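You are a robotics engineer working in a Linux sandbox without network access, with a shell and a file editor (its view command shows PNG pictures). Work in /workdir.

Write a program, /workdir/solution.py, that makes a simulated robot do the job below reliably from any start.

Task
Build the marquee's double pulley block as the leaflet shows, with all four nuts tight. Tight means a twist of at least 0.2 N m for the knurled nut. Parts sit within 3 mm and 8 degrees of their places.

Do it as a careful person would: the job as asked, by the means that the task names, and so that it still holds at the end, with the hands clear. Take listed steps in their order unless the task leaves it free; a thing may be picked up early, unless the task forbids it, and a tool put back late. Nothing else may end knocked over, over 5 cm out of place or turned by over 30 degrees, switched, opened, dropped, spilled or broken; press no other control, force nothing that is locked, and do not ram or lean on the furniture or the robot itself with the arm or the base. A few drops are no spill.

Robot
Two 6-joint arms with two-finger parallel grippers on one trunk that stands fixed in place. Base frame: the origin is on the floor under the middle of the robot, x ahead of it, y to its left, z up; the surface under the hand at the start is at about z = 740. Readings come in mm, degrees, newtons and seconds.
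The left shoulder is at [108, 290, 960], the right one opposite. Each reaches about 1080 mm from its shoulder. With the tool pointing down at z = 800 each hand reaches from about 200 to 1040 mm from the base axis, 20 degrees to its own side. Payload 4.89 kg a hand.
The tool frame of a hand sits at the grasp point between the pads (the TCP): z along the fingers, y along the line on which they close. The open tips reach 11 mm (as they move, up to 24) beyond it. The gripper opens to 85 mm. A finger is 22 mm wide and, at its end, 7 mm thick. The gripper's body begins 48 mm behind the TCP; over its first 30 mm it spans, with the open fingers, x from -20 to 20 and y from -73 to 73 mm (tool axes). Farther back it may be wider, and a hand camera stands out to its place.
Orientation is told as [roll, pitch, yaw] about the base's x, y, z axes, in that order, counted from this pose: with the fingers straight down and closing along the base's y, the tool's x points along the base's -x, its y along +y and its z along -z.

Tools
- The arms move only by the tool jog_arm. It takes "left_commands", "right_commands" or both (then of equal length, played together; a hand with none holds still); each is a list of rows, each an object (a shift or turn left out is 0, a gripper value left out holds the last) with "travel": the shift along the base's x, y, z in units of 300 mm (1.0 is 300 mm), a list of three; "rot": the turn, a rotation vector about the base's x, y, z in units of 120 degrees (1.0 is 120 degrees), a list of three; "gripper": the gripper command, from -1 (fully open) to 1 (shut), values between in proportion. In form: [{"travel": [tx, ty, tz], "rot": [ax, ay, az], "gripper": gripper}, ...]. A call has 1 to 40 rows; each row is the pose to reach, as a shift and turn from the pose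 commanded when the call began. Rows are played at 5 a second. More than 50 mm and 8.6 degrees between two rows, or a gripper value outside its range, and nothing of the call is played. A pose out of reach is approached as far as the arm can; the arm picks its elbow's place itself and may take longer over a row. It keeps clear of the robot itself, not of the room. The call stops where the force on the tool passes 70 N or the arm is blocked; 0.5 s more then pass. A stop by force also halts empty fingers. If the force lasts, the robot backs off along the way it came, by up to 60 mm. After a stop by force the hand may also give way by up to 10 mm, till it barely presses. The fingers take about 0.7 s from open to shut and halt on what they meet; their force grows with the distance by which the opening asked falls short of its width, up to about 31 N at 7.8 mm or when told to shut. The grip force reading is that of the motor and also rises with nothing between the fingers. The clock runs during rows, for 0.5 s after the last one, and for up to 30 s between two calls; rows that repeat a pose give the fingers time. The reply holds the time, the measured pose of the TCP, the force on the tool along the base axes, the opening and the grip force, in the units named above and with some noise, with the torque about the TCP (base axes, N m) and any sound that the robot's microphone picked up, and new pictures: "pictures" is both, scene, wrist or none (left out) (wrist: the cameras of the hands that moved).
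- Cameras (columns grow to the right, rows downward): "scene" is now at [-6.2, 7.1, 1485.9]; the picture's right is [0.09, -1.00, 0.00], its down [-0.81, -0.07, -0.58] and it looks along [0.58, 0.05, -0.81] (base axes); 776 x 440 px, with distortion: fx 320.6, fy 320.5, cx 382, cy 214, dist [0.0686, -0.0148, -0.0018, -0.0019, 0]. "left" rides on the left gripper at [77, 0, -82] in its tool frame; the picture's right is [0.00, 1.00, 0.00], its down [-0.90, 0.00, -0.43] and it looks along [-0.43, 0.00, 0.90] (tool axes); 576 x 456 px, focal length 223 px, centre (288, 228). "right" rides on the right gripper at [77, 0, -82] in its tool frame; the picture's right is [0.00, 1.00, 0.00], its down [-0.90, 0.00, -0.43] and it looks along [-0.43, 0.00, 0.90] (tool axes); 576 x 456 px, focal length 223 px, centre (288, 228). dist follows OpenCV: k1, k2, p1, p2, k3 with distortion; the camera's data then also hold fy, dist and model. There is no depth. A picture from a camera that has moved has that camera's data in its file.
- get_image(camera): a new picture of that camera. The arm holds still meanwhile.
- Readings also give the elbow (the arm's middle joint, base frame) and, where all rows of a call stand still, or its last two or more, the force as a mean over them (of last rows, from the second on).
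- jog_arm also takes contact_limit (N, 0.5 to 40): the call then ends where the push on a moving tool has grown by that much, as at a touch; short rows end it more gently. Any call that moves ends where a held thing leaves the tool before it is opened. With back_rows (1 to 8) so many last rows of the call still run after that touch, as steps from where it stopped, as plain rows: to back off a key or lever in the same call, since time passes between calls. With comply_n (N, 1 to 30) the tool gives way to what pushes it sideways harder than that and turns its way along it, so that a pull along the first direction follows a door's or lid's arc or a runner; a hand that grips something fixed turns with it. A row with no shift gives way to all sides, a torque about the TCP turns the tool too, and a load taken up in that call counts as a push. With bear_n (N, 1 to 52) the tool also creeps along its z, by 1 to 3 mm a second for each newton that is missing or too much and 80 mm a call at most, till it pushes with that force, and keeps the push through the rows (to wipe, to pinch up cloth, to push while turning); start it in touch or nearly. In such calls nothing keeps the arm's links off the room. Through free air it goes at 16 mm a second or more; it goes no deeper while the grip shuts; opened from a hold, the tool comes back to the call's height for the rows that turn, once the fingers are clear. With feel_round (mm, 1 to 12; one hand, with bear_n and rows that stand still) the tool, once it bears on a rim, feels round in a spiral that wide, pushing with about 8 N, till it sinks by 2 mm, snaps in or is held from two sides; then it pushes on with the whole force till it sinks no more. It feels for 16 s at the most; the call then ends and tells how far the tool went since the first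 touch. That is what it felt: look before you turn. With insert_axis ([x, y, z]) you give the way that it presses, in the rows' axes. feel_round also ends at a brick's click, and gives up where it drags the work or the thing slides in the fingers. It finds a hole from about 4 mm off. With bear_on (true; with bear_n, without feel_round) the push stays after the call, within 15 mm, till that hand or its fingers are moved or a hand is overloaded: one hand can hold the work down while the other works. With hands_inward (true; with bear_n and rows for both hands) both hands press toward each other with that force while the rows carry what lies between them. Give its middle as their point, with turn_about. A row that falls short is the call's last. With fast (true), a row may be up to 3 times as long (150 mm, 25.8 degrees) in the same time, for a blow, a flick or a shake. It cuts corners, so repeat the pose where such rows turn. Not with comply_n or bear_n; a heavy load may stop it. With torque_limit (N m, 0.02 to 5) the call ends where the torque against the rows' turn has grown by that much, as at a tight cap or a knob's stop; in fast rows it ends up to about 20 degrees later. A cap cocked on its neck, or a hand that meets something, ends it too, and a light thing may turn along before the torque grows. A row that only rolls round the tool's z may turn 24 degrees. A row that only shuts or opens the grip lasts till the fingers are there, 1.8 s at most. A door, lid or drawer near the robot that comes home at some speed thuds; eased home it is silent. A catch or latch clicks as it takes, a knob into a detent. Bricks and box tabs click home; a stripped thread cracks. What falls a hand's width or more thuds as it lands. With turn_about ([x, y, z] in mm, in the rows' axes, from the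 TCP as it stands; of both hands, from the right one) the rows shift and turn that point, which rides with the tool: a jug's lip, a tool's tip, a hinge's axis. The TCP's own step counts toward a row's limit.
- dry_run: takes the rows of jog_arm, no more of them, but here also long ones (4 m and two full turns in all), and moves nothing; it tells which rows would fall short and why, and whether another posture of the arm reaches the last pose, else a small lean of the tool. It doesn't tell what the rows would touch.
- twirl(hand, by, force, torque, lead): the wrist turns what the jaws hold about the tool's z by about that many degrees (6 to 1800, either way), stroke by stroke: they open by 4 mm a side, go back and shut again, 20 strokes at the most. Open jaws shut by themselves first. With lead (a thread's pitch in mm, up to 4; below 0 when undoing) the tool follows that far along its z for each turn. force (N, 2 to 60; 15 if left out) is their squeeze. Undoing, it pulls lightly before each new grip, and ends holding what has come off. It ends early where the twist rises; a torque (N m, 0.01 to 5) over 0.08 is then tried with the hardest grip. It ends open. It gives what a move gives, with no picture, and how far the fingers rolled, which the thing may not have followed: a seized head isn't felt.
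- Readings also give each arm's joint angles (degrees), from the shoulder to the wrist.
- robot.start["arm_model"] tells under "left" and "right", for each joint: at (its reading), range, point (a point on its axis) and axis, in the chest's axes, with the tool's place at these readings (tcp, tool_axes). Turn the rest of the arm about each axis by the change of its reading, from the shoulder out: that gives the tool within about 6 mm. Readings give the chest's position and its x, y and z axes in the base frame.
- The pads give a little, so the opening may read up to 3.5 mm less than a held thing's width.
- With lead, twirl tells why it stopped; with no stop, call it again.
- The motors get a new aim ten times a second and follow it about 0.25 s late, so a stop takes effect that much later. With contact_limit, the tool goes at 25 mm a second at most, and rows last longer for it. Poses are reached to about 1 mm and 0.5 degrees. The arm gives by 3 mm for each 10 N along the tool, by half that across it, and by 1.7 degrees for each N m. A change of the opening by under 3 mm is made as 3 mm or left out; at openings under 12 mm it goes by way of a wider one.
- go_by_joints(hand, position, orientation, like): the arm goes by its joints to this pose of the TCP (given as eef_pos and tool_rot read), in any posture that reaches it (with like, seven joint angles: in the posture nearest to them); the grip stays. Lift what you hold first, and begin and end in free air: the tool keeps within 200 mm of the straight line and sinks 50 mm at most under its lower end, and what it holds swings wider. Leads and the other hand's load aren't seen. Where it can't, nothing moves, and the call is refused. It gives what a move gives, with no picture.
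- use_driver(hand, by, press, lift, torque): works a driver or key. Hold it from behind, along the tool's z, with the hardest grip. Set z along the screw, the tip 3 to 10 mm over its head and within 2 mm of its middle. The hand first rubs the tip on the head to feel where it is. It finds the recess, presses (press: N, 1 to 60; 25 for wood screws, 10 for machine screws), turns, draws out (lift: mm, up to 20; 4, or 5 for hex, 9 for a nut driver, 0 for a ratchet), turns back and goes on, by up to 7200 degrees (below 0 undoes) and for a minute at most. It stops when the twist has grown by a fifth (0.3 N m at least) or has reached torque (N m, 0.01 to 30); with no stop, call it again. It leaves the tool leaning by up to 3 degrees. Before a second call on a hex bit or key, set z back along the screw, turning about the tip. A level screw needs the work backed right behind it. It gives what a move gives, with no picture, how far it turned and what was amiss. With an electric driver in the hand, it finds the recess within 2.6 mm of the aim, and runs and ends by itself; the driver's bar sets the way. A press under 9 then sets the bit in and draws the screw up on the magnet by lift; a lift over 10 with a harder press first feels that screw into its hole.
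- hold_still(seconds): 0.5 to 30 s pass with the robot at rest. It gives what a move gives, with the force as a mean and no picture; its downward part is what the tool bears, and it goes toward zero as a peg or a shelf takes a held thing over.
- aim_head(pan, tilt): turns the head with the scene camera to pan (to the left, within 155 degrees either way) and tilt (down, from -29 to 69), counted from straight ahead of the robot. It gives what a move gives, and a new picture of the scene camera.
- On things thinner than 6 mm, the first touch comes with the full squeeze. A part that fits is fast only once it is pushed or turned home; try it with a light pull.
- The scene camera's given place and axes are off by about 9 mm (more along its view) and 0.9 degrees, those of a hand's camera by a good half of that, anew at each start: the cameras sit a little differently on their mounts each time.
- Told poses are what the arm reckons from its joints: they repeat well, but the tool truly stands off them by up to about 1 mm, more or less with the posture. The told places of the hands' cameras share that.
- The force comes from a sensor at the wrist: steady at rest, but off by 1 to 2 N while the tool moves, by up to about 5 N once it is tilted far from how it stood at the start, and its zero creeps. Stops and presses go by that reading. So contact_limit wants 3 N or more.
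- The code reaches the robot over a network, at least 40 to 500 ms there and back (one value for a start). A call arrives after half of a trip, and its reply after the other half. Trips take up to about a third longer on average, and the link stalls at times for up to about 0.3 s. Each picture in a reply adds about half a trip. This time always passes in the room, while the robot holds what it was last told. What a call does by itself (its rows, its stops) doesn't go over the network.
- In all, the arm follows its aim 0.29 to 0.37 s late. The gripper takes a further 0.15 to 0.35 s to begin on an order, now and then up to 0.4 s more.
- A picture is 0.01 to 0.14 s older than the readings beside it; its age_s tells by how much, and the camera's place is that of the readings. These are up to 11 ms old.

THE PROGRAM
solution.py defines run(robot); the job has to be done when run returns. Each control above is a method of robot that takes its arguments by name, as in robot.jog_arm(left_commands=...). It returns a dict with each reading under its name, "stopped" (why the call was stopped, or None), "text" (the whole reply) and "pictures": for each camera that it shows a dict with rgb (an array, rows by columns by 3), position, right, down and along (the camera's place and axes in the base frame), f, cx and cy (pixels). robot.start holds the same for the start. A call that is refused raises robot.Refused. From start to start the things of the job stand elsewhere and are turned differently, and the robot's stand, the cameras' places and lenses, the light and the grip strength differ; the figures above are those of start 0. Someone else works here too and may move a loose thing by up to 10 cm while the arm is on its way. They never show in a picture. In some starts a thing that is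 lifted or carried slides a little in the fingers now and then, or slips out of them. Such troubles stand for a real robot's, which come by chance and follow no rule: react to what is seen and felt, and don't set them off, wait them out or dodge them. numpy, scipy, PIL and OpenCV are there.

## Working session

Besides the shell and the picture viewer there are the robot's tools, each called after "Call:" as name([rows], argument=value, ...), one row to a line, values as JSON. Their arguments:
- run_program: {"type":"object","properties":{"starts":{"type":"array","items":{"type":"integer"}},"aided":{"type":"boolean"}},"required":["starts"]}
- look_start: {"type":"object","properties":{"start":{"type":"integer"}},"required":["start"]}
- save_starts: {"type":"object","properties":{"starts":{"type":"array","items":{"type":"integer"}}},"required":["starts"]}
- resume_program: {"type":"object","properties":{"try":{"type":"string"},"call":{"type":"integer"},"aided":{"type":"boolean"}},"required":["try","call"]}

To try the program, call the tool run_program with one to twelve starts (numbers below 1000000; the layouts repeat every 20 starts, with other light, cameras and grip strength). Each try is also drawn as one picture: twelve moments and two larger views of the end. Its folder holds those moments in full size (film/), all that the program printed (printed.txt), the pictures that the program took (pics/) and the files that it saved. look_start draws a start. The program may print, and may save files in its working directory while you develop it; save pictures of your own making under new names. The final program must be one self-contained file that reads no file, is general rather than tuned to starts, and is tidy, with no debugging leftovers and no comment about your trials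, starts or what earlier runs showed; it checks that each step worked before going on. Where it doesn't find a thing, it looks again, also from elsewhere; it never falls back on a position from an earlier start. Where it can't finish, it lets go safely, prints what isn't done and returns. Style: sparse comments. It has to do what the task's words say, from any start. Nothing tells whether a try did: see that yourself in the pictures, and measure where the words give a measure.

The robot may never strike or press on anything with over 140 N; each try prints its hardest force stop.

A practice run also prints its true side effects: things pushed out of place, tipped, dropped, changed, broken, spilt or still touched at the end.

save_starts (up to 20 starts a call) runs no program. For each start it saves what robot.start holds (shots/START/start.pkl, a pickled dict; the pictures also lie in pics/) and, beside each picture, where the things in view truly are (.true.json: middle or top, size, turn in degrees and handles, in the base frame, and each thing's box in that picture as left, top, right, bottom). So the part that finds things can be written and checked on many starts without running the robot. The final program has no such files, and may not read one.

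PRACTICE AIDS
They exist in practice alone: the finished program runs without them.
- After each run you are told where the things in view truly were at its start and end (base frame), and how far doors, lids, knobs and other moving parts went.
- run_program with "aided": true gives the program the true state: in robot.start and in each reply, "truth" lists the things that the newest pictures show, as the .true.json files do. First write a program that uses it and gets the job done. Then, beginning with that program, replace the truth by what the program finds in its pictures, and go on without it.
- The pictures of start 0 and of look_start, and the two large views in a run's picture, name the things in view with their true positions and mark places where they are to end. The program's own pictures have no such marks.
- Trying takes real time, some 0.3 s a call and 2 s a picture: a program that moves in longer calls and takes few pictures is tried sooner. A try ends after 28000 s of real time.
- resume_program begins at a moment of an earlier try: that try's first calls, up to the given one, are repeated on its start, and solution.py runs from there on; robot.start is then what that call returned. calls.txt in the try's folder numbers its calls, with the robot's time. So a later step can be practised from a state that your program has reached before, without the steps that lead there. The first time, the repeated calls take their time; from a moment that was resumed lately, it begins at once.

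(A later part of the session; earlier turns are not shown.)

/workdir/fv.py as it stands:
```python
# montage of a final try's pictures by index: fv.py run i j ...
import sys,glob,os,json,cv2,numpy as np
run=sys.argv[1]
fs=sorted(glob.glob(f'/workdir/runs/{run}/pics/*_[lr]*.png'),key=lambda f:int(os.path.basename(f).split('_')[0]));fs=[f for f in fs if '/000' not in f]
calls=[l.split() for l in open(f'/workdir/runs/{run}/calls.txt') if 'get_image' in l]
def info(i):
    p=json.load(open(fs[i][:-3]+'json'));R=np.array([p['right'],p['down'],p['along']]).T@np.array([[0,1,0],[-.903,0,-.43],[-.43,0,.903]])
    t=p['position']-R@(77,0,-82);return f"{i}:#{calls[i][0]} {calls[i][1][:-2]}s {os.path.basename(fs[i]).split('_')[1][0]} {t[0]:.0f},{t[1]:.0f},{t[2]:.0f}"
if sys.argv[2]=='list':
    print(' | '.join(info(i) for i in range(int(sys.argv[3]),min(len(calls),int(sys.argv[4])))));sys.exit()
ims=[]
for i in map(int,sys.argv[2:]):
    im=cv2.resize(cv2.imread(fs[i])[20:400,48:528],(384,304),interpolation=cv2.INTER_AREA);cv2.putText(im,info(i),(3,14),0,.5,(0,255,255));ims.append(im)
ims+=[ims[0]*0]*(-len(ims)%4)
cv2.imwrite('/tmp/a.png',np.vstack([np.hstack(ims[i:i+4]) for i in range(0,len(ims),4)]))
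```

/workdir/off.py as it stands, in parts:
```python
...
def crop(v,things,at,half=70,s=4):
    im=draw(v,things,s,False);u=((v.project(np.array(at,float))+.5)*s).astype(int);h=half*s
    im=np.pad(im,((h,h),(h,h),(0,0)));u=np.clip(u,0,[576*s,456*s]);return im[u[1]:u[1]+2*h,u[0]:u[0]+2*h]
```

View /tmp/e0.png

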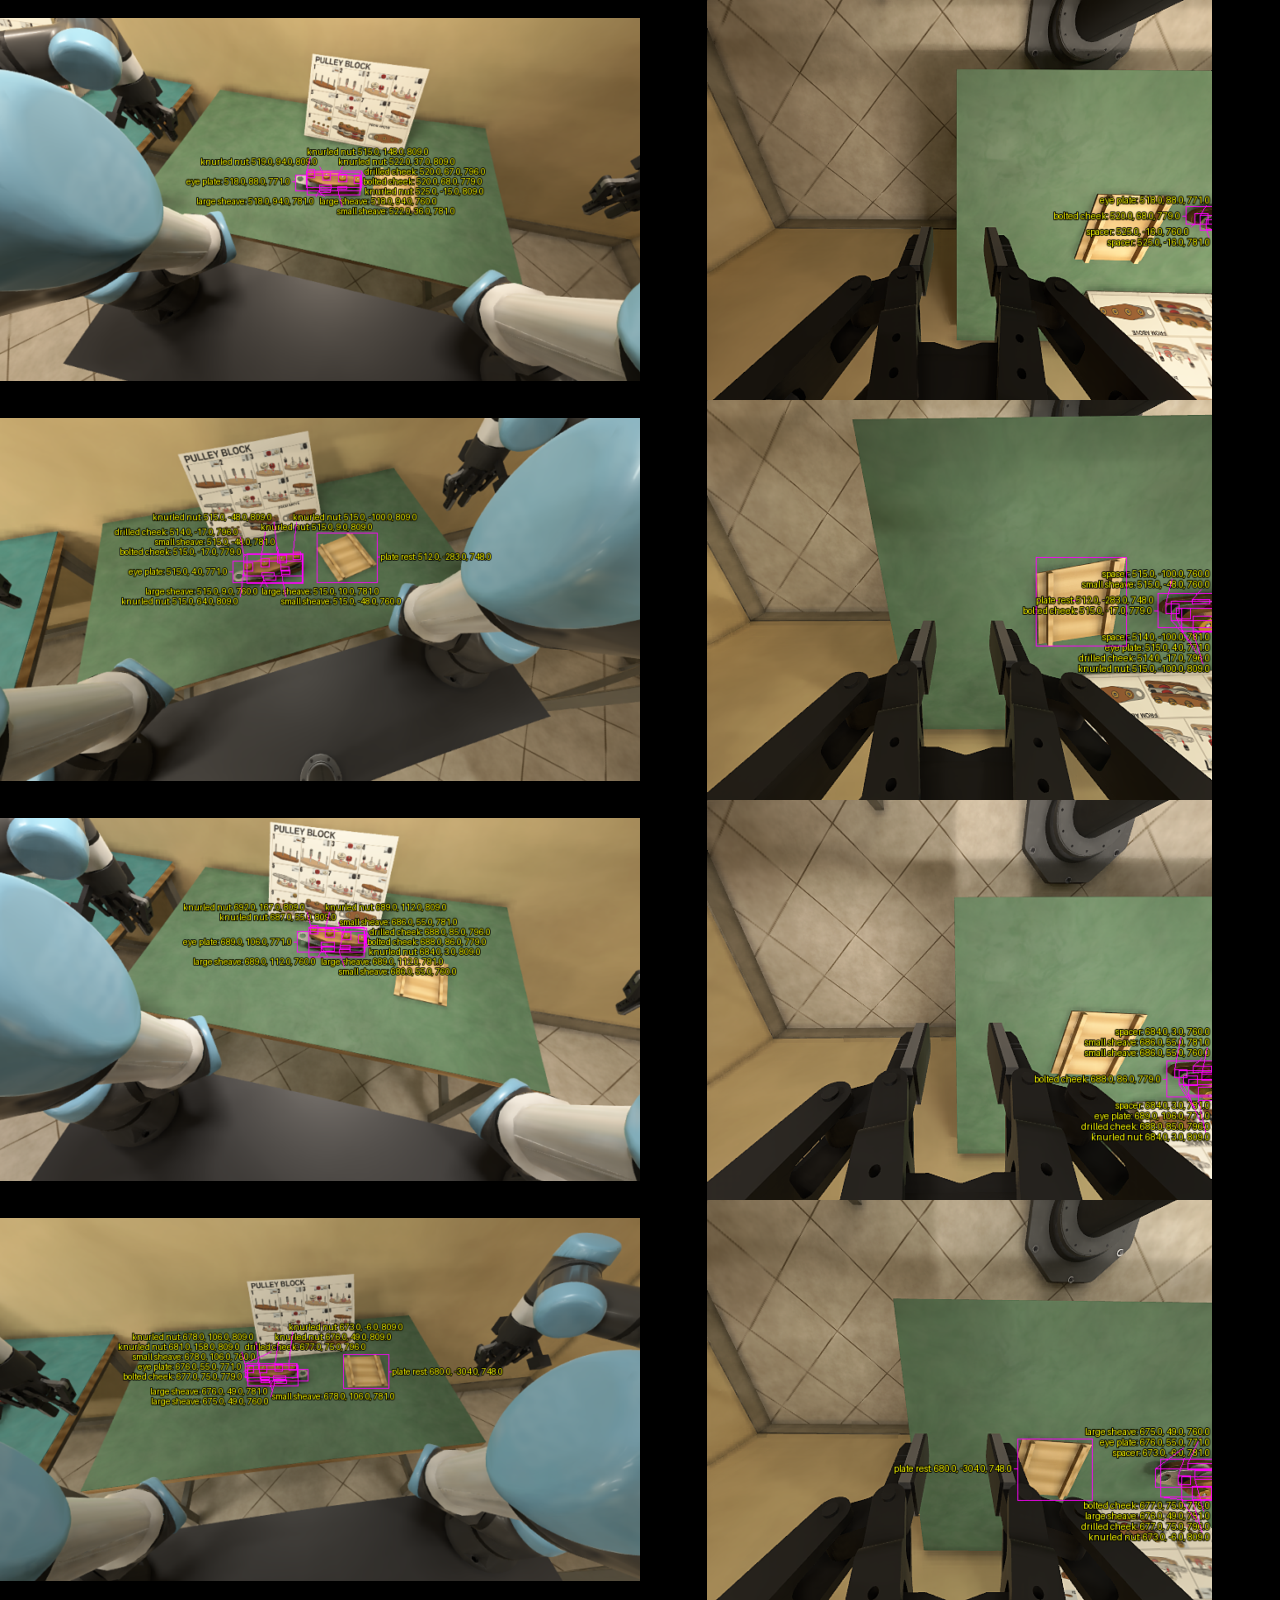

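View /tmp/e1.png

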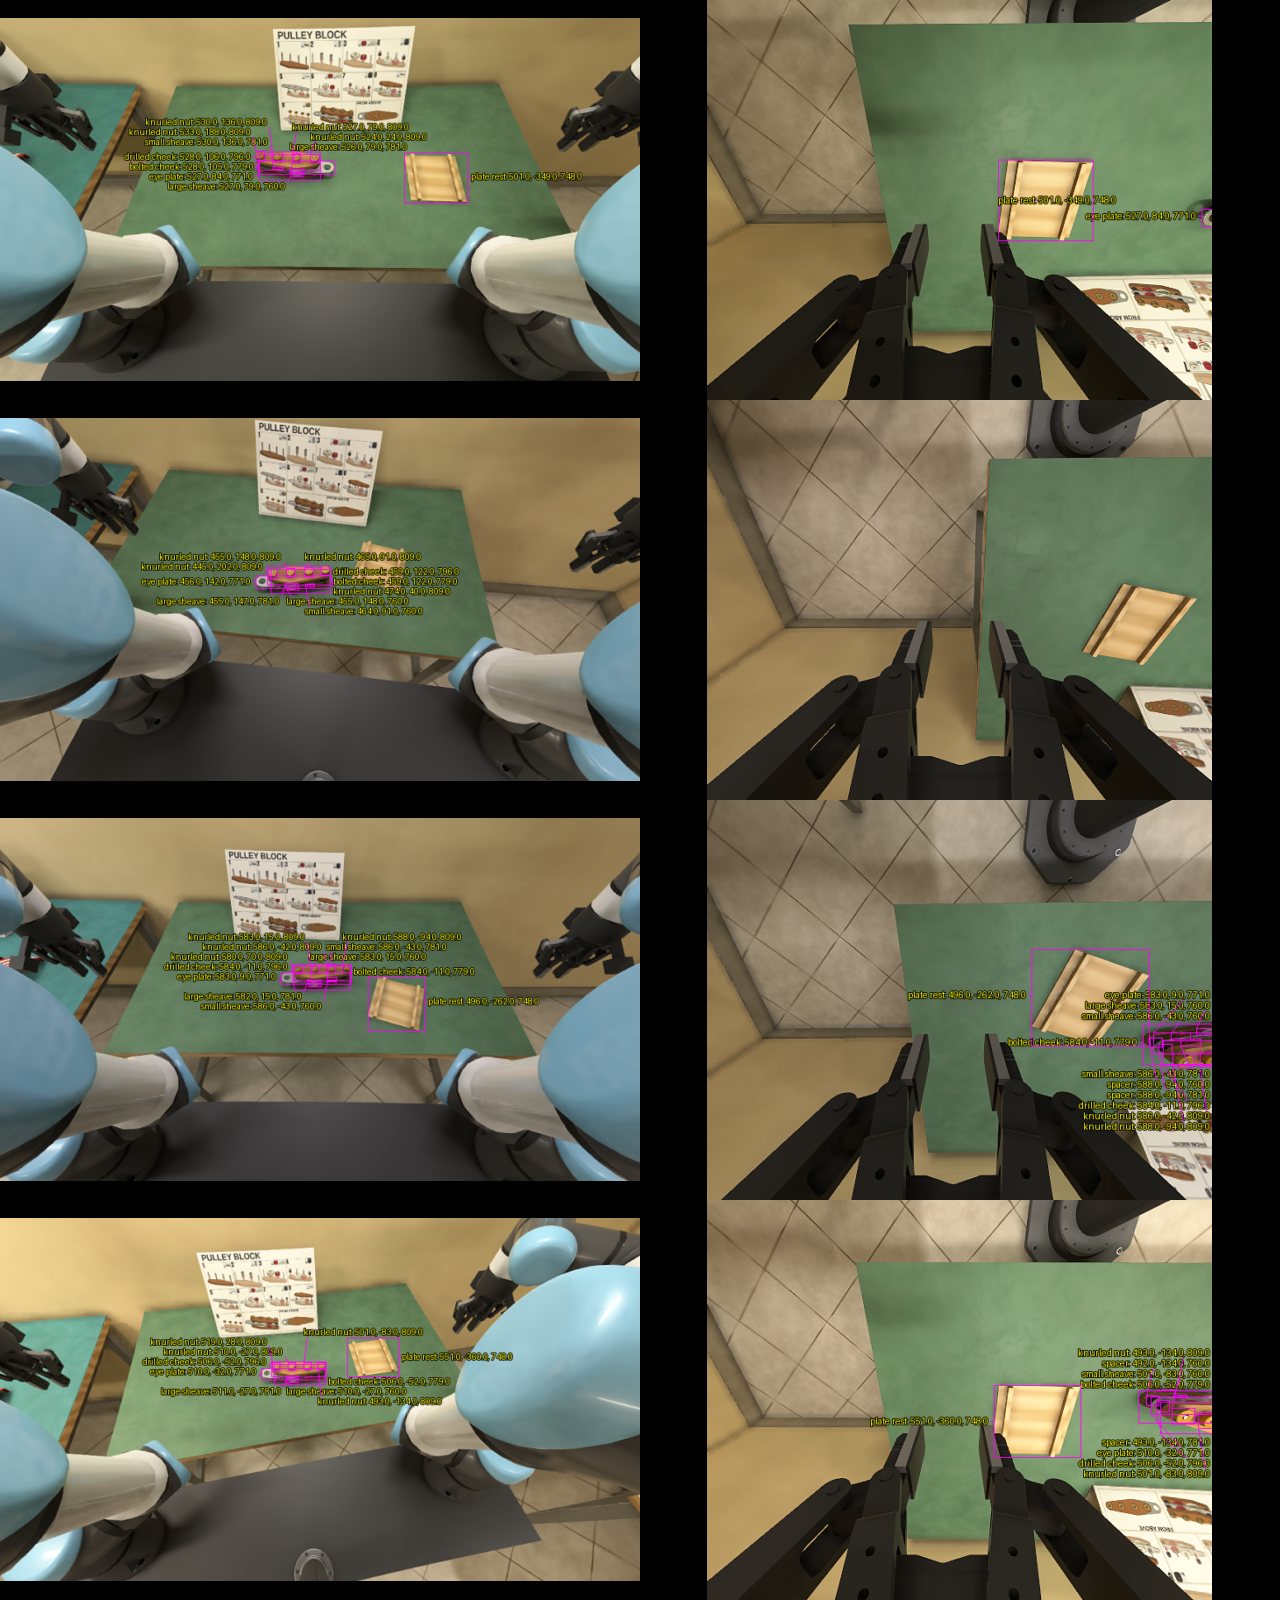

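```bash
cd /workdir && for s in 140 141 143 145; do echo == $s; python fv.py 036_start$s list 14 400 | tr '|' '\n' | awk '{printf "%s|",$0}' | cut -c1-5200; echo; done
```

```text
== 140
14:#32 93s l 613,303,870 | 15:#34 96s l 613,303,808 | 16:#39 106s l 699,111,869 | 17:#45 119s l 699,111,869 | 18:#47 123s l 355,56,870 | 19:#49 126s l 355,56,808 | 20:#54 136s l 644,99,869 | 21:#60 149s l 644,99,869 | 22:#62 153s l 433,406,869 | 23:#64 156s l 433,406,786 | 24:#69 168s l 700,112,846 | 25:#77 184s l 699,112,870 | 26:#79 188s l 409,284,869 | 27:#81 191s l 409,285,788 | 28:#86 203s l 644,99,850 | 29:#94 219s l 644,99,869 | 30:#96 223s l 757,290,869 | 31:#98 226s l 757,290,790 | 32:#103 236s l 754,123,851 | 33:#109 249s l 753,124,869 | 34:#111 252s l 623,231,869 | 35:#113 255s l 624,231,790 | 36:#119 269s l 592,88,850 | 37:#125 282s l 593,88,870 | 38:#128 292s r 659,-196,870 | 39:#130 295s r 659,-197,792 | 40:#133 301s r 659,-197,768 | 41:#136 308s r 683,181,840 | 42:#138 312s r 699,45,840 | 43:#146 328s r 698,111,869 | 44:#149 337s l 450,121,870 | 45:#151 340s l 451,121,786 | 46:#156 352s l 699,110,847 | 47:#164 367s l 700,112,869 | 48:#166 371s l 369,161,870 | 49:#168 374s l 369,161,788 | 50:#173 385s l 644,100,849 | 51:#181 401s l 643,99,869 | 52:#183 404s l 531,85,870 | 53:#185 407s l 532,85,790 | 54:#190 417s l 753,124,851 | 55:#196 429s l 753,124,869 | 56:#199 440s r 523,162,870 | 57:#201 443s r 523,161,791 | 58:#207 457s r 593,90,851 | 59:#213 469s r 592,88,870 | 60:#217 482s l 398,-57,869 | 61:#219 485s l 398,-58,784 | 62:#222 490s l 398,-58,761 | 63:#225 498s l 676,177,848 | 64:#227 501s l 706,40,849 | 65:#233 513s l 691,110,869 | 66:#235 517s l 358,-5,869 | 67:#237 520s l 358,-5,790 | 68:#242 531s l 699,111,852 | 69:#247 539s l 699,112,836 | 70:#265 610s l 699,112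,829 | 71:#267 613s l 699,112,869 | 72:#269 619s l 462,-234,869 | 73:#271 622s l 462,-235,790 | 74:#276 634s l 643,99,851 | 75:#281 642s l 643,99,835 | 76:#300 715s l 643,99,829 | 77:#302 717s l 643,99,869 | 78:#304 722s l 394,-228,869 | 79:#306 725s l 395,-227,790 | 80:#311 737s l 752,123,852 | 81:#316 746s l 752,122,836 | 82:#318 749s l 712,105,940 | 83:#320 752s l 751,123,869 | 84:#322 755s l 751,123,869 | 85:#339 820s l 752,123,828 | 86:#341 823s l 752,123,869 | 87:#344 833s r 612,-16,870 | 88:#346 837s r 612,-17,790 | 89:#352 851s r 591,89,853 | 90:#357 859s r 591,88,836 | 91:#375 928s r 591,88,829 | 92:#377 931s r 591,88,869 | 93:#380 940s l 690,108,863 | 94:#390 962s l 689,104,870 | 95:#393 972s r 687,-8,865 | 96:#398 983s l 689,111,848 | 97:#444 1056s l 690,166,848 | 98:#496 1153s l 693,180,864 | 99:#502 1168s r 689,57,847 | 100:#548 1239s r 686,4,848|

== 141
14:#32 85s l 550,281,869 | 15:#34 87s l 550,280,808 | 16:#39 97s l 672,46,869 | 17:#45 108s l 672,46,869 | 18:#48 118s r 409,21,870 | 19:#50 120s r 408,19,808 | 20:#55 130s r 616,47,869 | 21:#61 141s r 616,46,869 | 22:#64 150s l 491,38,869 | 23:#66 153s l 492,40,786 | 24:#71 163s l 671,46,847 | 25:#79 177s l 672,47,870 | 26:#82 187s r 467,172,869 | 27:#84 189s r 467,172,788 | 28:#89 199s r 617,47,850 | 29:#97 214s r 615,46,870 | 30:#100 224s l 449,-240,869 | 31:#102 227s l 449,-241,791 | 32:#107 238s l 727,45,851 | 33:#113 249s l 727,46,870 | 34:#115 252s l 683,151,869 | 35:#117 254s l 685,151,791 | 36:#123 268s l 563,47,851 | 37:#127 274s l 543,-1,868 | 38:#134 290s l 563,47,869 | 39:#136 293s l 563,47,869 | 40:#138 297s l 563,47,869 | 41:#140 300s l 574,0,889 | 42:#142 304s l 545,-1,880 | 43:#144 307s l 545,-0,880 | 44:#146 310s l 545,-0,879 | 45:#149 320s r 468,-297,869 | 46:#151 323s r 468,-298,790 | 47:#154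 327s r 497,-298,889 | 48:#156 330s r 400,-295,879 | 49:#158 333s r 400,-295,879 | 50:#160 337s r 400,-295,879 | 51:#162 342s r 401,-295,869 | 52:#164 344s r 400,-295,790 | 53:#171 357s r 564,47,870 | 54:#173 360s r 565,47,869 | 55:#175 365s r 565,47,870 | 56:#177 369s r 468,-216,889 | 57:#179 372s r 367,-319,880 | 58:#181 375s r 367,-319,880 | 59:#183 379s r 366,-318,880 | 60:#185 383s r 505,-221,869 | 61:#187 386s r 505,-221,790 | 62:#193 399s r 564,47,851 | 63:#199 411s r 564,46,870 | 64:#201 415s r 727,-290,869 | 65:#203 418s r 727,-291,791 | 66:#206 423s r 727,-291,767 | 67:#209 430s r 674,115,841 | 68:#211 432s r 672,-25,840 | 69:#219 447s r 673,46,870 | 70:#222 456s l 550,144,869 | 71:#224 458s l 551,144,786 | 72:#229 468s l 672,45,847 | 73:#237 482s l 672,47,869 | 74:#240 491s r 608,-67,869 | 75:#242 494s r 607,-68,789 | 76:#247 502s r 616,47,850 | 77:#255 516s r 616,46,870 | 78:#258 526s l 365,-318,870 | 79:#260 529s l 367,-317,790 | 80:#266 542s l 727,45,851 | 81:#272 552s l 727,46,869 | 82:#275 561s r 545,-0,869 | 83:#277 564s r 544,-1,791 | 84:#282 575s r 565,48,852 | 85:#288 586s r 564,46,869 | 86:#293 600s l 483,-108,869 | 87:#295 602s l 484,-109,785 | 88:#298 606s l 484,-109,762 | 89:#302 616s l 664,115,849 | 90:#304 619s l 664,-24,849 | 91:#310 629s l 665,46,869 | 92:#312 633s l 355,-146,870 | 93:#314 635s l 355,-145,790 | 94:#322 649s l 672,47,869 | 95:#324 652s l 672,46,869 | 96:#326 656s l 672,46,869 | 97:#328 659s l 386,-144,889 | 98:#330 664s l 403,-120,880 | 99:#332 667s l 403,-120,880 | 100:#334 670s l 403,-119,880 | 101:#336 677s l 403,-119,869 | 102:#342 695s l 388,-101,870 | 103:#350 715s r 401,-112,869 | 104:#356 732s r 391,-102,866 | 105:#363 749s r 456,-367,869 | 106:#365 752s r 456,-368,790 | 107:#370 763s r 673,47,852 | 108:#375 770s r 673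,45,835 | 109:#394 840s r 673,46,828 | 110:#401 860s r 673,45,829 | 111:#403 862s r 673,45,870 | 112:#405 867s r 728,-27,869 | 113:#407 869s r 730,-27,790 | 114:#412 878s r 615,47,851 | 115:#417 886s r 615,47,834 | 116:#436 954s r 615,48,828 | 117:#438 956s r 615,48,870 | 118:#441 966s l 399,-112,869 | 119:#443 968s l 402,-112,790 | 120:#448 979s l 725,43,851 | 121:#453 986s l 726,44,836 | 122:#472 1056s l 725,45,829 | 123:#474 1058s l 725,45,870 | 124:#476 1062s l 575,-135,869 | 125:#478 1064s l 574,-133,791 | 126:#483 1076s l 561,51,852 | 127:#488 1083s l 561,52,836 | 128:#507 1156s l 560,51,828 | 129:#509 1158s l 561,51,869 | 130:#511 1161s l 661,48,863 | 131:#521 1180s l 672,55,869 | 132:#524 1187s l 672,170,865 | 133:#530 1200s r 673,48,849 | 134:#576 1262s r 673,-8,847 | 135:#627 1343s r 673,-21,864 | 136:#632 1353s l 671,103,847 | 137:#678 1421s l 671,158,848 | 138:#680 1426s l 712,75,940 | 139:#685 1436s r 673,-18,865 | 140:#690 1446s l 679,156,847|

== 143
14:#32 87s l 435,391,870 | 15:#34 90s l 436,390,808 | 16:#40 101s l 450,148,886 | 17:#42 105s l 450,148,869 | 18:#44 110s l 450,149,869 | 19:#46 112s l 480,148,889 | 20:#48 116s l 342,307,879 | 21:#50 119s l 342,307,879 | 22:#52 123s l 342,308,880 | 23:#54 129s l 501,228,880 | 24:#56 132s l 501,228,879 | 25:#58 136s l 502,228,880 | 26:#61 145s l 500,225,870 | 27:#67 162s l 520,190,872 | 28:#75 183s r 512,209,869 | 29:#77 186s r 513,210,808 | 30:#82 194s r 451,150,869 | 31:#88 206s r 451,150,869 | 32:#91 214s l 361,249,869 | 33:#93 216s l 360,249,808 | 34:#98 226s l 463,92,869 | 35:#104 237s l 462,93,870 | 36:#106 242s l 655,495,869 | 37:#108 244s l 654,496,786 | 38:#113 256s l 450,149,847 | 39:#117 262s l 528,192,864 | 40:#124 275s l 450,148,869 | 41:#126 278s l 450,148,870 | 42:#128 283s l 450,149,869 | 43:#130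 285s l 558,192,889 | 44:#132 289s l 531,194,879 | 45:#134 293s l 531,194,880 | 46:#136 296s l 531,193,880 | 47:#138 301s l 626,235,869 | 48:#140 304s l 626,235,786 | 49:#145 314s l 450,148,847 | 50:#153 329s l 450,149,869 | 51:#155 332s l 556,354,870 | 52:#157 335s l 556,354,788 | 53:#162 345s l 463,94,849 | 54:#170 360s l 462,93,870 | 55:#172 362s l 374,78,870 | 56:#174 365s l 374,79,790 | 57:#180 377s l 438,203,851 | 58:#186 389s l 437,202,869 | 59:#188 394s l 591,59,870 | 60:#190 397s l 591,59,791 | 61:#195 406s l 474,42,851 | 62:#201 418s l 474,42,869 | 63:#204 426s r 612,-136,869 | 64:#206 429s r 614,-138,792 | 65:#209 433s r 615,-138,768 | 66:#212 440s r 382,135,840 | 67:#214 442s r 519,166,840 | 68:#222 457s r 451,149,870 | 69:#224 460s r 529,195,869 | 70:#226 463s r 530,193,786 | 71:#231 472s r 452,150,848 | 72:#239 486s r 452,150,869 | 73:#242 493s l 385,481,870 | 74:#244 496s l 384,480,789 | 75:#249 507s l 463,92,850 | 76:#257 521s l 463,93,869 | 77:#259 525s l 324,329,869 | 78:#261 527s l 326,330,791 | 79:#266 538s l 438,203,852 | 80:#272 548s l 438,202,869 | 81:#274 554s l 340,-47,869 | 82:#276 557s l 340,-46,790 | 83:#281 567s l 475,42,851 | 84:#288 579s l 475,42,870 | 85:#291 586s r 313,-226,870 | 86:#293 589s r 313,-227,784 | 87:#296 593s r 314,-227,760 | 88:#300 602s r 521,157,849 | 89:#302 604s r 385,125,849 | 90:#308 615s r 453,141,869 | 91:#310 620s r 314,-115,870 | 92:#312 623s r 314,-115,790 | 93:#317 633s r 451,149,852 | 94:#322 640s r 452,150,836 | 95:#341 708s r 452,149,829 | 96:#343 710s r 452,148,869 | 97:#346 721s l 384,-31,870 | 98:#348 723s l 385,-31,790 | 99:#353 732s l 466,91,851 | 100:#358 740s l 464,91,836 | 101:#376 807s l 464,91,829 | 102:#378 809s l 464,91,870 | 103:#380 814s l 322,13,869 | 104:#382 817s l 321,14,790 | 105:#387 828s l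 439,200,852 | 106:#392 836s l 438,201,836 | 107:#411 903s l 437,200,829 | 108:#413 906s l 437,200,870 | 109:#416 914s r 314,72,870 | 110:#418 917s r 315,72,790 | 111:#423 928s r 476,42,852 | 112:#428 935s r 477,43,836 | 113:#446 1004s r 477,43,829 | 114:#448 1007s r 477,43,869 | 115:#451 1014s r 481,32,865 | 116:#456 1025s l 451,147,848 | 117:#502 1093s l 437,201,847 | 118:#504 1098s l 497,122,939 | 119:#509 1107s r 479,33,864 | 120:#514 1117s l 446,204,848 | 121:#564 1199s l 443,217,864 | 122:#570 1212s r 466,96,848 | 123:#616 1282s r 476,45,848|

== 145
14:#33 102s r 432,-52,869 | 15:#35 106s r 433,-52,808 | 16:#40 115s r 502,-25,869 | 17:#46 128s r 501,-25,869 | 18:#49 138s l 390,-57,870 | 19:#51 141s l 389,-57,808 | 20:#56 151s l 496,-80,869 | 21:#62 164s l 495,-81,870 | 22:#64 168s l 486,299,869 | 23:#66 172s l 486,300,785 | 24:#71 184s l 501,-24,846 | 25:#79 201s l 500,-24,869 | 26:#81 204s l 409,74,870 | 27:#83 207s l 410,75,788 | 28:#88 218s l 495,-81,850 | 29:#96 235s l 495,-81,870 | 30:#99 246s r 570,36,869 | 31:#101 249s r 571,36,790 | 32:#106 261s r 506,30,851 | 33:#112 274s r 506,29,869 | 34:#115 284s l 353,183,869 | 35:#117 287s l 353,183,791 | 36:#122 299s l 491,-133,851 | 37:#128 312s l 491,-134,869 | 38:#131 322s r 600,-347,869 | 39:#133 325s r 600,-345,792 | 40:#137 333s r 599,-344,767 | 41:#140 341s r 431,-20,840 | 42:#142 344s r 571,-31,840 | 43:#150 362s r 501,-27,869 | 44:#153 370s l 581,127,869 | 45:#155 374s l 581,127,786 | 46:#160 384s l 501,-25,847 | 47:#168 400s l 501,-25,870 | 48:#170 404s l 335,127,869 | 49:#172 407s l 335,127,788 | 50:#177 419s l 495,-81,849 | 51:#185 435s l 496,-81,869 | 52:#188 445s r 629,-118,869 | 53:#190 449s r 630,-117,790 | 54:#195 460s r 506,29,851 | 55:#201 473s r 506,28,869 | 56:#204 484s l 367,-195,869 | 57:#206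 487s l 367,-196,790 | 58:#211 498s l 492,-133,852 | 59:#217 510s l 491,-133,869 | 60:#220 520s r 395,-307,870 | 61:#222 523s r 395,-308,784 | 62:#225 529s r 395,-308,761 | 63:#229 540s r 431,-28,849 | 64:#231 543s r 571,-40,850 | 65:#237 556s r 501,-34,870 | 66:#239 562s r 373,-486,869 | 67:#241 565s r 373,-486,790 | 68:#246 578s r 502,-26,852 | 69:#251 587s r 502,-26,836 | 70:#268 656s r 502,-27,829 | 71:#270 659s r 502,-27,870 | 72:#272 665s r 379,-112,869 | 73:#274 668s r 379,-112,790 | 74:#279 679s r 497,-84,852 | 75:#284 688s r 498,-84,836 | 76:#301 755s r 499,-85,829 | 77:#303 758s r 499,-85,869 | 78:#305 763s r 324,-320,870 | 79:#307 766s r 324,-320,790 | 80:#312 778s r 509,28,851 | 81:#317 787s r 508,28,836 | 82:#319 792s r 543,-54,941 | 83:#321 796s r 513,26,870 | 84:#323 799s r 513,26,870 | 85:#340 866s r 514,27,829 | 86:#342 869s r 514,27,870 | 87:#345 880s l 492,-189,869 | 88:#347 884s l 492,-188,790 | 89:#352 894s l 493,-134,851 | 90:#361 912s l 494,-135,835 | 91:#380 986s l 495,-135,828 | 92:#382 989s l 495,-135,869 | 93:#385 1000s r 494,-149,865 | 94:#390 1013s l 508,-27,848 | 95:#411 1051s l 512,29,847 | 96:#432 1107s l 519,41,864 | 97:#438 1122s r 503,-84,848 | 98:#460 1163s r 497,-136,848|
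```

```bash
cd /workdir && python fv.py 036_start140 80 81 82 84 && cp /tmp/a.png /tmp/a1.png && python fv.py 036_start145 80 81 82 84 && cp /tmp/a.png /tmp/a2.png && python fv.py 036_start141 136 137 138 140 && cp /tmp/a.png /tmp/a3.png && python fv.py 036_start143 116 117 118 120 && cp /tmp/a.png /tmp/a4.png && python -c "
import cv2,numpy as np
cv2.imwrite('/tmp/a.png',np.vstack([cv2.imread(f'/tmp/a{i}.png') for i in (1,2,3,4)]))"; cat tf.py | head -40
```

```text
# views of a try of the final build, from its pictures alone
from off import *
def final_views(run,pick):
    fs=sorted(glob.glob(f'/workdir/runs/{run}/pics/*_[lr]*.png'),key=lambda f:int(os.path.basename(f).split('_')[0]));fs=[f for f in fs if '/000' not in f]
    st=pickle.load(open('/workdir/shots/0/start.pkl','rb'))
    arms={n:FA(n) for n in('left','right')};M={}
    for n in arms:
        d=json.load(open(f'/workdir/runs/{run}/pics/000_{n}.json'));M[n]=None
    def view(f):
        n='left' if 'left' in f else 'right';a=arms[n];p=json.load(open(f[:-3]+'json'));p['rgb']=cv2.imread(f)[...,::-1].copy()
        R=np.array([p['right'],p['down'],p['along']]).T@np.array([[0,1,0],[-.903,0,-.43],[-.43,0,.903]])
        a.pose=np.eye(4);a.pose[:3,:3]=Rotation.from_matrix(R).as_matrix();a.pose[:3,3]=p['position']-a.pose[:3,:3]@CAMERA_AT;a.width=85
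        v=View(a,p);v.raw=p['rgb'];v.file=f;return v
    for n,own in(('right',fs[:7]),('left',fs[7:14])):
        vs=[view(f) for f in own];calibrate(arms[n],vs,[(v,t) for v in vs for t in spot_all(v)])
    return [view(f) for f in pick(fs)]
if __name__=='__main__':
    import time
    V=final_views('029_start127',lambda fs:fs[-18:])
    for i in(0,6,12):
        t0=time.time();vs=V[i+1:i+4]
        for p in((481,32),(353,48)):
            r=hunt(vs,NUT,[np.r_[p,740]],(0,14),[]);log(r.middle,r.pose[:3,2],float(r.score),float(np.mean([v.likeness(r) for v in vs])),time.time()-t0)
            o=settle(r.at(r.pose@NUT.turned_over),vs,[]);log('   other way',o.middle,o.pose[:3,2],float(o.score),float(np.mean([v.likeness(o) for v in vs])))
    r=hunt(V[1:4],NUT,[np.r_[481,32,740]],(0,14),[])
    for rc in(7,7.5,8,8.5):
        for hc in(4,4.5,5,5.5,6):
            NUT.drums=[(rc,0,hc),(13.1,hc,15.)];f=refine(r,V[:6],STANDING);print(rc,hc,round(f.score,2),np.mean([v.likeness(f) for v in V[:6]]).round(2),end=' | ')
        print()
```

View /tmp/a.png

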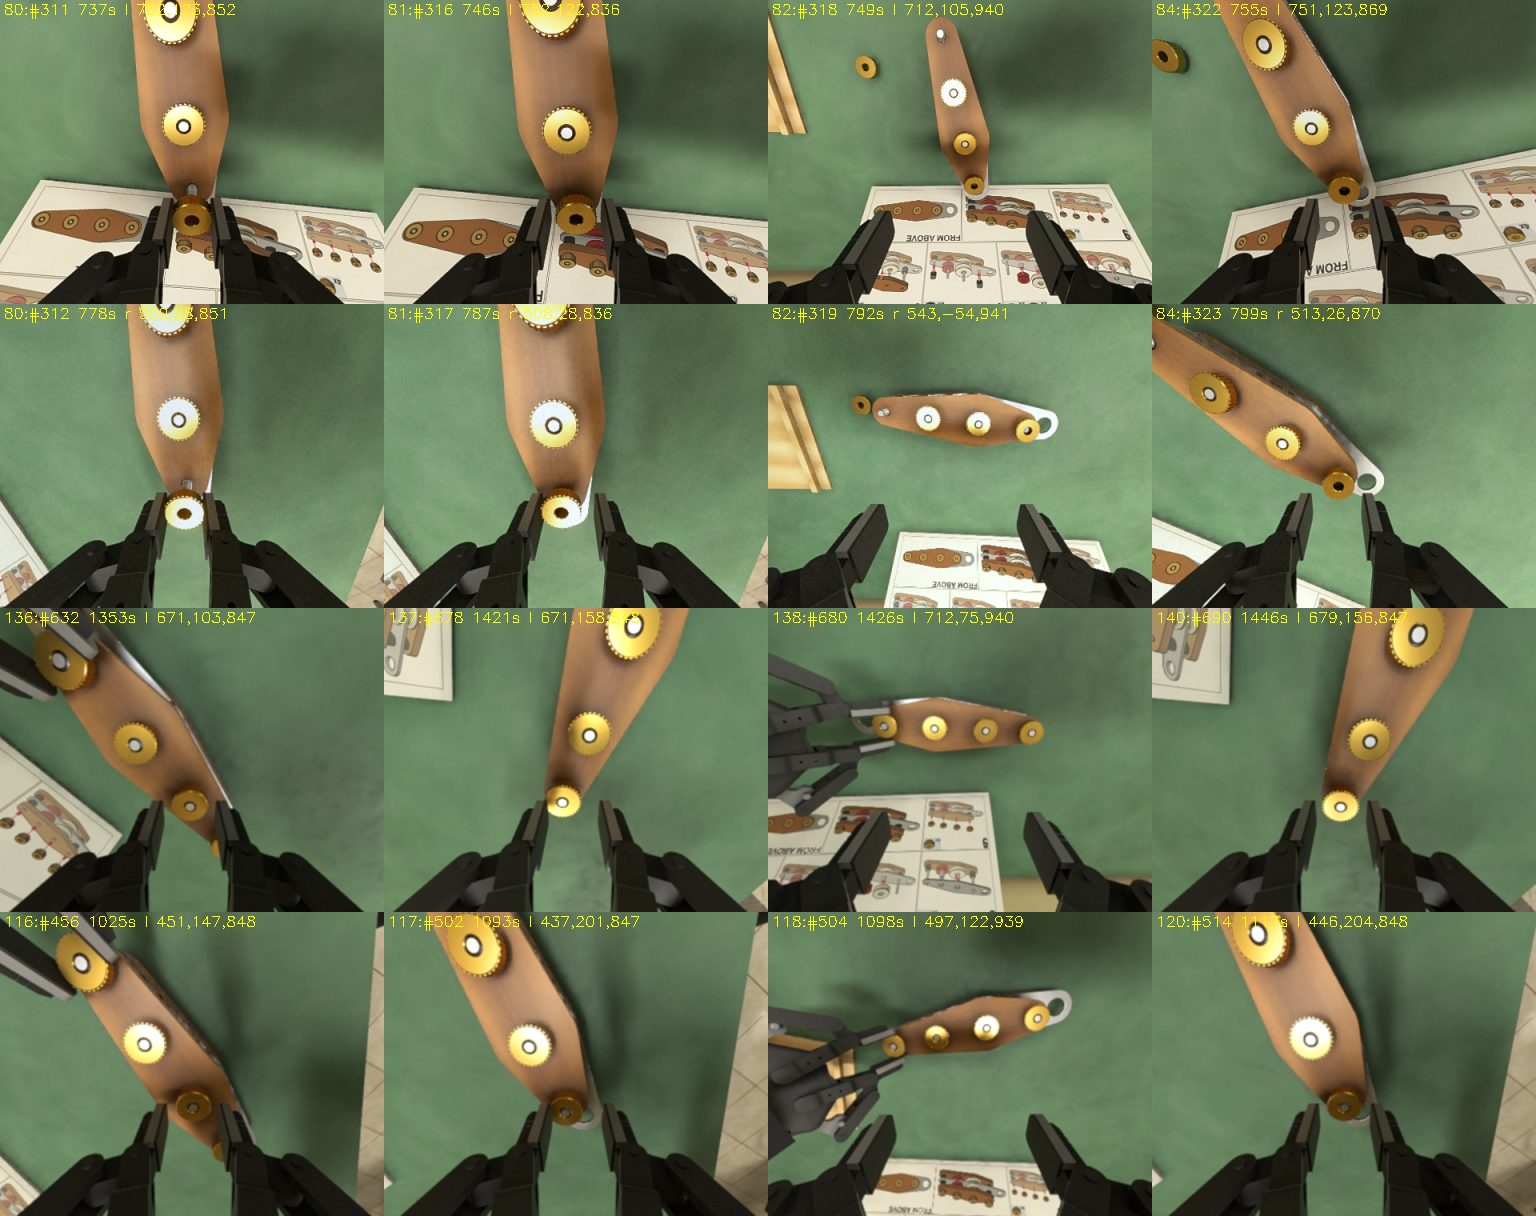

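Call:
run_program(starts=[146,147,148,149])

```text
start 146: the program ran to its end; ended at 1137 s after 487 calls; force stops 0; side effects: none; picture: runs/037_start146/film.png
truly, at the start (base frame, mm): bolted cheek middle [555.0, -43.0, 779.0], turned 4.0 degrees; axle sleeve middle [429.0, 285.0, 758.0], turned 167.0 degrees; axle sleeve middle [342.0, -54.0, 758.0], turned -4.0 degrees; large sheave middle [537.0, 290.0, 748.0], turned 89.0 degrees; small sheave middle [539.0, 385.0, 748.0], turned 178.0 degrees; spacer middle [299.0, 107.0, 748.0], turned -131.0 degrees; spacer middle [529.0, -176.0, 748.0], turned 39.0 degrees; large sheave middle [533.0, 81.0, 748.0], turned -55.0 degrees; small sheave middle [562.0, 157.0, 748.0], turned 95.0 degrees; spacer middle [360.0, 214.0, 748.0], turned 133.0 degrees; spacer middle [413.0, 112.0, 748.0], turned -14.0 degrees; eye plate middle [570.0, -334.0, 758.0], turned -112.0 degrees; drilled cheek middle [332.0, -189.0, 755.0], turned 107.0 degrees; knurled nut middle [340.0, 30.0, 747.0], turned -66.0 degrees; knurled nut middle [337.0, -423.0, 747.0], turned -170.0 degrees; knurled nut middle [355.0, -157.0, 747.0], turned 147.0 degrees
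truly, at the end (base frame, mm): bolted cheek middle [526.0, -22.0, 779.0], turned 88.0 degrees; large sheave middle [525.0, -48.0, 781.0], turned 141.0 degrees; small sheave middle [528.0, 9.0, 781.0], turned -139.0 degrees; large sheave middle [525.0, -48.0, 760.0], turned 18.0 degrees; small sheave middle [528.0, 9.0, 760.0], turned 162.0 degrees; spacer middle [523.0, -103.0, 781.0], turned 50.0 degrees; eye plate middle [526.0, -43.0, 771.0], turned 87.0 degrees; drilled cheek middle [526.0, -22.0, 796.0], turned 87.0 degrees; knurled nut middle [528.0, 9.0, 809.0], turned -14.0 degrees; knurled nut middle [523.0, -103.0, 809.0], turned 111.0 degrees; knurled nut middle [525.0, -48.0, 809.0], turned -136.0 degrees; knurled nut middle [530.0, 61.0, 809.0], turned -58.0 degrees; plate rest middle [523.0, -328.0, 748.0], turned -112.0 degrees
The nut on bolt 1 took a twist of 0.40 N m.
The nut on bolt 2 took a twist of 0.38 N m.
The nut on bolt 3 took a twist of 0.38 N m.
The nut on bolt 4 took a twist of 0.38 N m.

start 147: the program ran to its end; ended at 992 s after 500 calls; force stops 0; side effects: none; picture: runs/037_start147/film.png
truly, at the start (base frame, mm): bolted cheek middle [572.0, 91.0, 779.0], turned -27.0 degrees; axle sleeve middle [751.0, 92.0, 758.0], turned 63.0 degrees; axle sleeve middle [446.0, 191.0, 758.0], turned -154.0 degrees; large sheave middle [566.0, 315.0, 748.0], turned 38.0 degrees; small sheave middle [515.0, 405.0, 748.0], turned 19.0 degrees; spacer middle [399.0, 158.0, 748.0], turned 101.0 degrees; spacer middle [688.0, 232.0, 748.0], turned 112.0 degrees; large sheave middle [426.0, 283.0, 748.0], turned -38.0 degrees; small sheave middle [479.0, -109.0, 748.0], turned 76.0 degrees; spacer middle [639.0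, 247.0, 748.0], turned -175.0 degrees; spacer middle [434.0, 112.0, 748.0], turned -34.0 degrees; eye plate middle [695.0, -182.0, 758.0], turned -78.0 degrees; drilled cheek middle [363.0, -326.0, 746.0], turned 130.0 degrees; knurled nut middle [362.0, -391.0, 747.0], turned 31.0 degrees; knurled nut middle [484.0, -206.0, 747.0], turned 46.0 degrees; knurled nut middle [353.0, 48.0, 747.0], turned -23.0 degrees
truly, at the end (base frame, mm): bolted cheek middle [546.0, 86.0, 779.0], turned -91.0 degrees; large sheave middle [546.0, 112.0, 781.0], turned -47.0 degrees; large sheave middle [546.0, 113.0, 760.0], turned -119.0 degrees; eye plate middle [546.0, 108.0, 771.0], turned -91.0 degrees; drilled cheek middle [545.0, 86.0, 796.0], turned -92.0 degrees; knurled nut middle [548.0, 167.0, 809.0], turned 119.0 degrees; knurled nut middle [545.0, 55.0, 809.0], turned -21.0 degrees; knurled nut middle [544.0, 3.0, 809.0], turned -86.0 degrees; knurled nut middle [546.0, 112.0, 809.0], turned -2.0 degrees
The nut on bolt 1 took a twist of 0.32 N m.
The nut on bolt 2 took a twist of 0.34 N m.
The nut on bolt 3 took a twist of 0.32 N m.
The nut on bolt 4 took a twist of 0.35 N m.

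start 148: the program ran to its end; ended at 1078 s after 519 calls; force stops 0; side effects: none; picture: runs/037_start148/film.png
truly, at the start (base frame, mm): bolted cheek middle [450.0, 266.0, 779.0], turned -94.0 degrees; axle sleeve middle [561.0, 170.0, 758.0], turned -41.0 degrees; axle sleeve middle [589.0, 226.0, 758.0], turned 158.0 degrees; large sheave middle [550.0, 364.0, 748.0], turned 168.0 degrees; small sheave middle [615.0, 98.0, 748.0], turned -136.0 degrees; spacer middle [314.0, 305.0, 748.0], turned -175.0 degrees; spacer middle [268.0, 172.0, 748.0], turned -104.0 degrees; large sheave middle [480.0, 101.0, 748.0], turned 32.0 degrees; small sheave middle [533.0, 547.0, 748.0], turned 116.0 degrees; spacer middle [411.0, 98.0, 748.0], turned 33.0 degrees; spacer middle [545.0, 283.0, 748.0], turned -85.0 degrees; eye plate middle [538.0, -112.0, 758.0], turned -79.0 degrees; drilled cheek middle [399.0, -161.0, 750.0], turned -164.0 degrees; knurled nut middle [351.0, -70.0, 747.0], turned -154.0 degrees; knurled nut middle [374.0, 20.0, 747.0], turned 4.0 degrees; knurled nut middle [274.0, 88.0, 747.0], turned -137.0 degrees
truly, at the end (base frame, mm): bolted cheek middle [447.0, 134.0, 779.0], turned -91.0 degrees; large sheave middle [447.0, 160.0, 781.0], turned -144.0 degrees; small sheave middle [446.0, 103.0, 781.0], turned -111.0 degrees; large sheave middle [447.0, 160.0, 760.0], turned 91.0 degrees; eye plate middle [447.0, 155.0, 771.0], turned -91.0 degrees; drilled cheek middle [447.0, 135.0, 796.0], turned -91.0 degrees; knurled nut middle [446.0, 51.0, 809.0], turned 153.0 degrees; knurled nut middle [448.0, 215.0, 809.0], turned 137.0 degrees; knurled nut middle [447.0, 160.0, 809.0], turned -99.0 degrees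; knurled nut middle [446.0, 103.0, 809.0], turned -71.0 degrees
Trying again: the axle sleeve left the fingers.
Trying again: the knurled nut is no longer where it was seen.
The nut on bolt 1 took a twist of 0.40 N m.
The nut on bolt 2 took a twist of 0.39 N m.
The nut on bolt 3 took a twist of 0.43 N m.
The nut on bolt 4 took a twist of 0.35 N m.

start 149: the program ran to its end; ended at 1116 s after 471 calls; force stops 0; side effects: none; picture: runs/037_start149/film.png
truly, at the start (base frame, mm): bolted cheek middle [604.0, 166.0, 779.0], turned 118.0 degrees; axle sleeve middle [643.0, 309.0, 758.0], turned -138.0 degrees; axle sleeve middle [287.0, 164.0, 758.0], turned 91.0 degrees; large sheave middle [506.0, -50.0, 748.0], turned 45.0 degrees; small sheave middle [386.0, 101.0, 748.0], turned 16.0 degrees; spacer middle [566.0, 371.0, 748.0], turned -101.0 degrees; spacer middle [488.0, 181.0, 748.0], turned -4.0 degrees; large sheave middle [472.0, 341.0, 748.0], turned 154.0 degrees; small sheave middle [486.0, 245.0, 748.0], turned 30.0 degrees; spacer middle [386.0, 362.0, 748.0], turned -36.0 degrees; spacer middle [364.0, 19.0, 748.0], turned -72.0 degrees; eye plate middle [610.0, -228.0, 758.0], turned -85.0 degrees; drilled cheek middle [350.0, -320.0, 746.0], turned 66.0 degrees; knurled nut middle [484.0, 82.0, 747.0], turned 100.0 degrees; knurled nut middle [533.0, -418.0, 747.0], turned 85.0 degrees; knurled nut middle [316.0, 30.0, 747.0], turned -74.0 degrees
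truly, at the end (base frame, mm): bolted cheek middle [623.0, 138.0, 779.0], turned 88.0 degrees; large sheave middle [623.0, 112.0, 781.0], turned 23.0 degrees; small sheave middle [625.0, 169.0, 760.0], turned 99.0 degrees; large sheave middle [623.0, 112.0, 760.0], turned 99.0 degrees; small sheave middle [625.0, 168.0, 781.0], turned 88.0 degrees; eye plate middle [622.0, 116.0, 771.0], turned 88.0 degrees; drilled cheek middle [623.0, 137.0, 796.0], turned 88.0 degrees; knurled nut middle [621.0, 57.0, 809.0], turned -49.0 degrees; knurled nut middle [626.0, 221.0, 809.0], turned 174.0 degrees; knurled nut middle [622.0, 112.0, 809.0], turned -95.0 degrees; knurled nut middle [624.0, 169.0, 809.0], turned -98.0 degrees; plate rest middle [566.0, -245.0, 748.0], turned -85.0 degrees
The nut on bolt 1 took a twist of 0.38 N m.
The nut on bolt 2 took a twist of 0.38 N m.
The nut on bolt 3 took a twist of 0.37 N m.
The nut on bolt 4 took a twist of 0.37 N m.
```

```bash
cd /workdir; cmp solution.py final_v4.py && cmp solution.py runs/037_start149/solution.py && echo same; grep -nE "open\(|pickle|truth|DEV|import " solution.py; grep -n "#" solution.py; ls runs/037_start146/film; python - <<'E'
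from PIL import Image
o=Image.new('RGB',(1280,1600))
for i,s in enumerate(range(146,150)):o.paste(Image.open(f'/workdir/runs/037_start{s}/film.png').crop((0,600,1280,1000)),(0,400*i))
o.save('/tmp/e2.png')
E
```

```text
same
2:import copy
3:from functools import cached_property, lru_cache
4:from itertools import product
6:import cv2
7:import numpy as np
8:from scipy import fft, ndimage
9:from scipy.spatial.transform import Rotation
19:# ---------------------------------------------------------------- geometry
135:# the eye plate's rest, in the frame of the plate as it lies on it
277:# ---------------------------------------------------------------- pictures
469:# ---------------------------------------------------------------- finding things
675:# ---------------------------------------------------------------- the table and what is on it
831:# ---------------------------------------------------------------- arms
985:# ---------------------------------------------------------------- the job
988:# part, bolt, height of its foot over that of the block
1035:    # A slanted grip can tip a ring by a quarter turn; the others only carry it to where there is room for that.
1074:    # -------- looking round
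1150:    # -------- planning
1225:    # -------- taking
1422:    # -------- fitting
1526:    # -------- nuts
1639:            # Weak fingers slip early. The nut turns on more easily while the cheek under it is held.
00_0s.png
01_39s.png
02_86s.png
03_124s.png
04_183s.png
05_257s.png
06_398s.png
07_551s.png
08_721s.png
09_844s.png
10_990s.png
11_1137s.png
```

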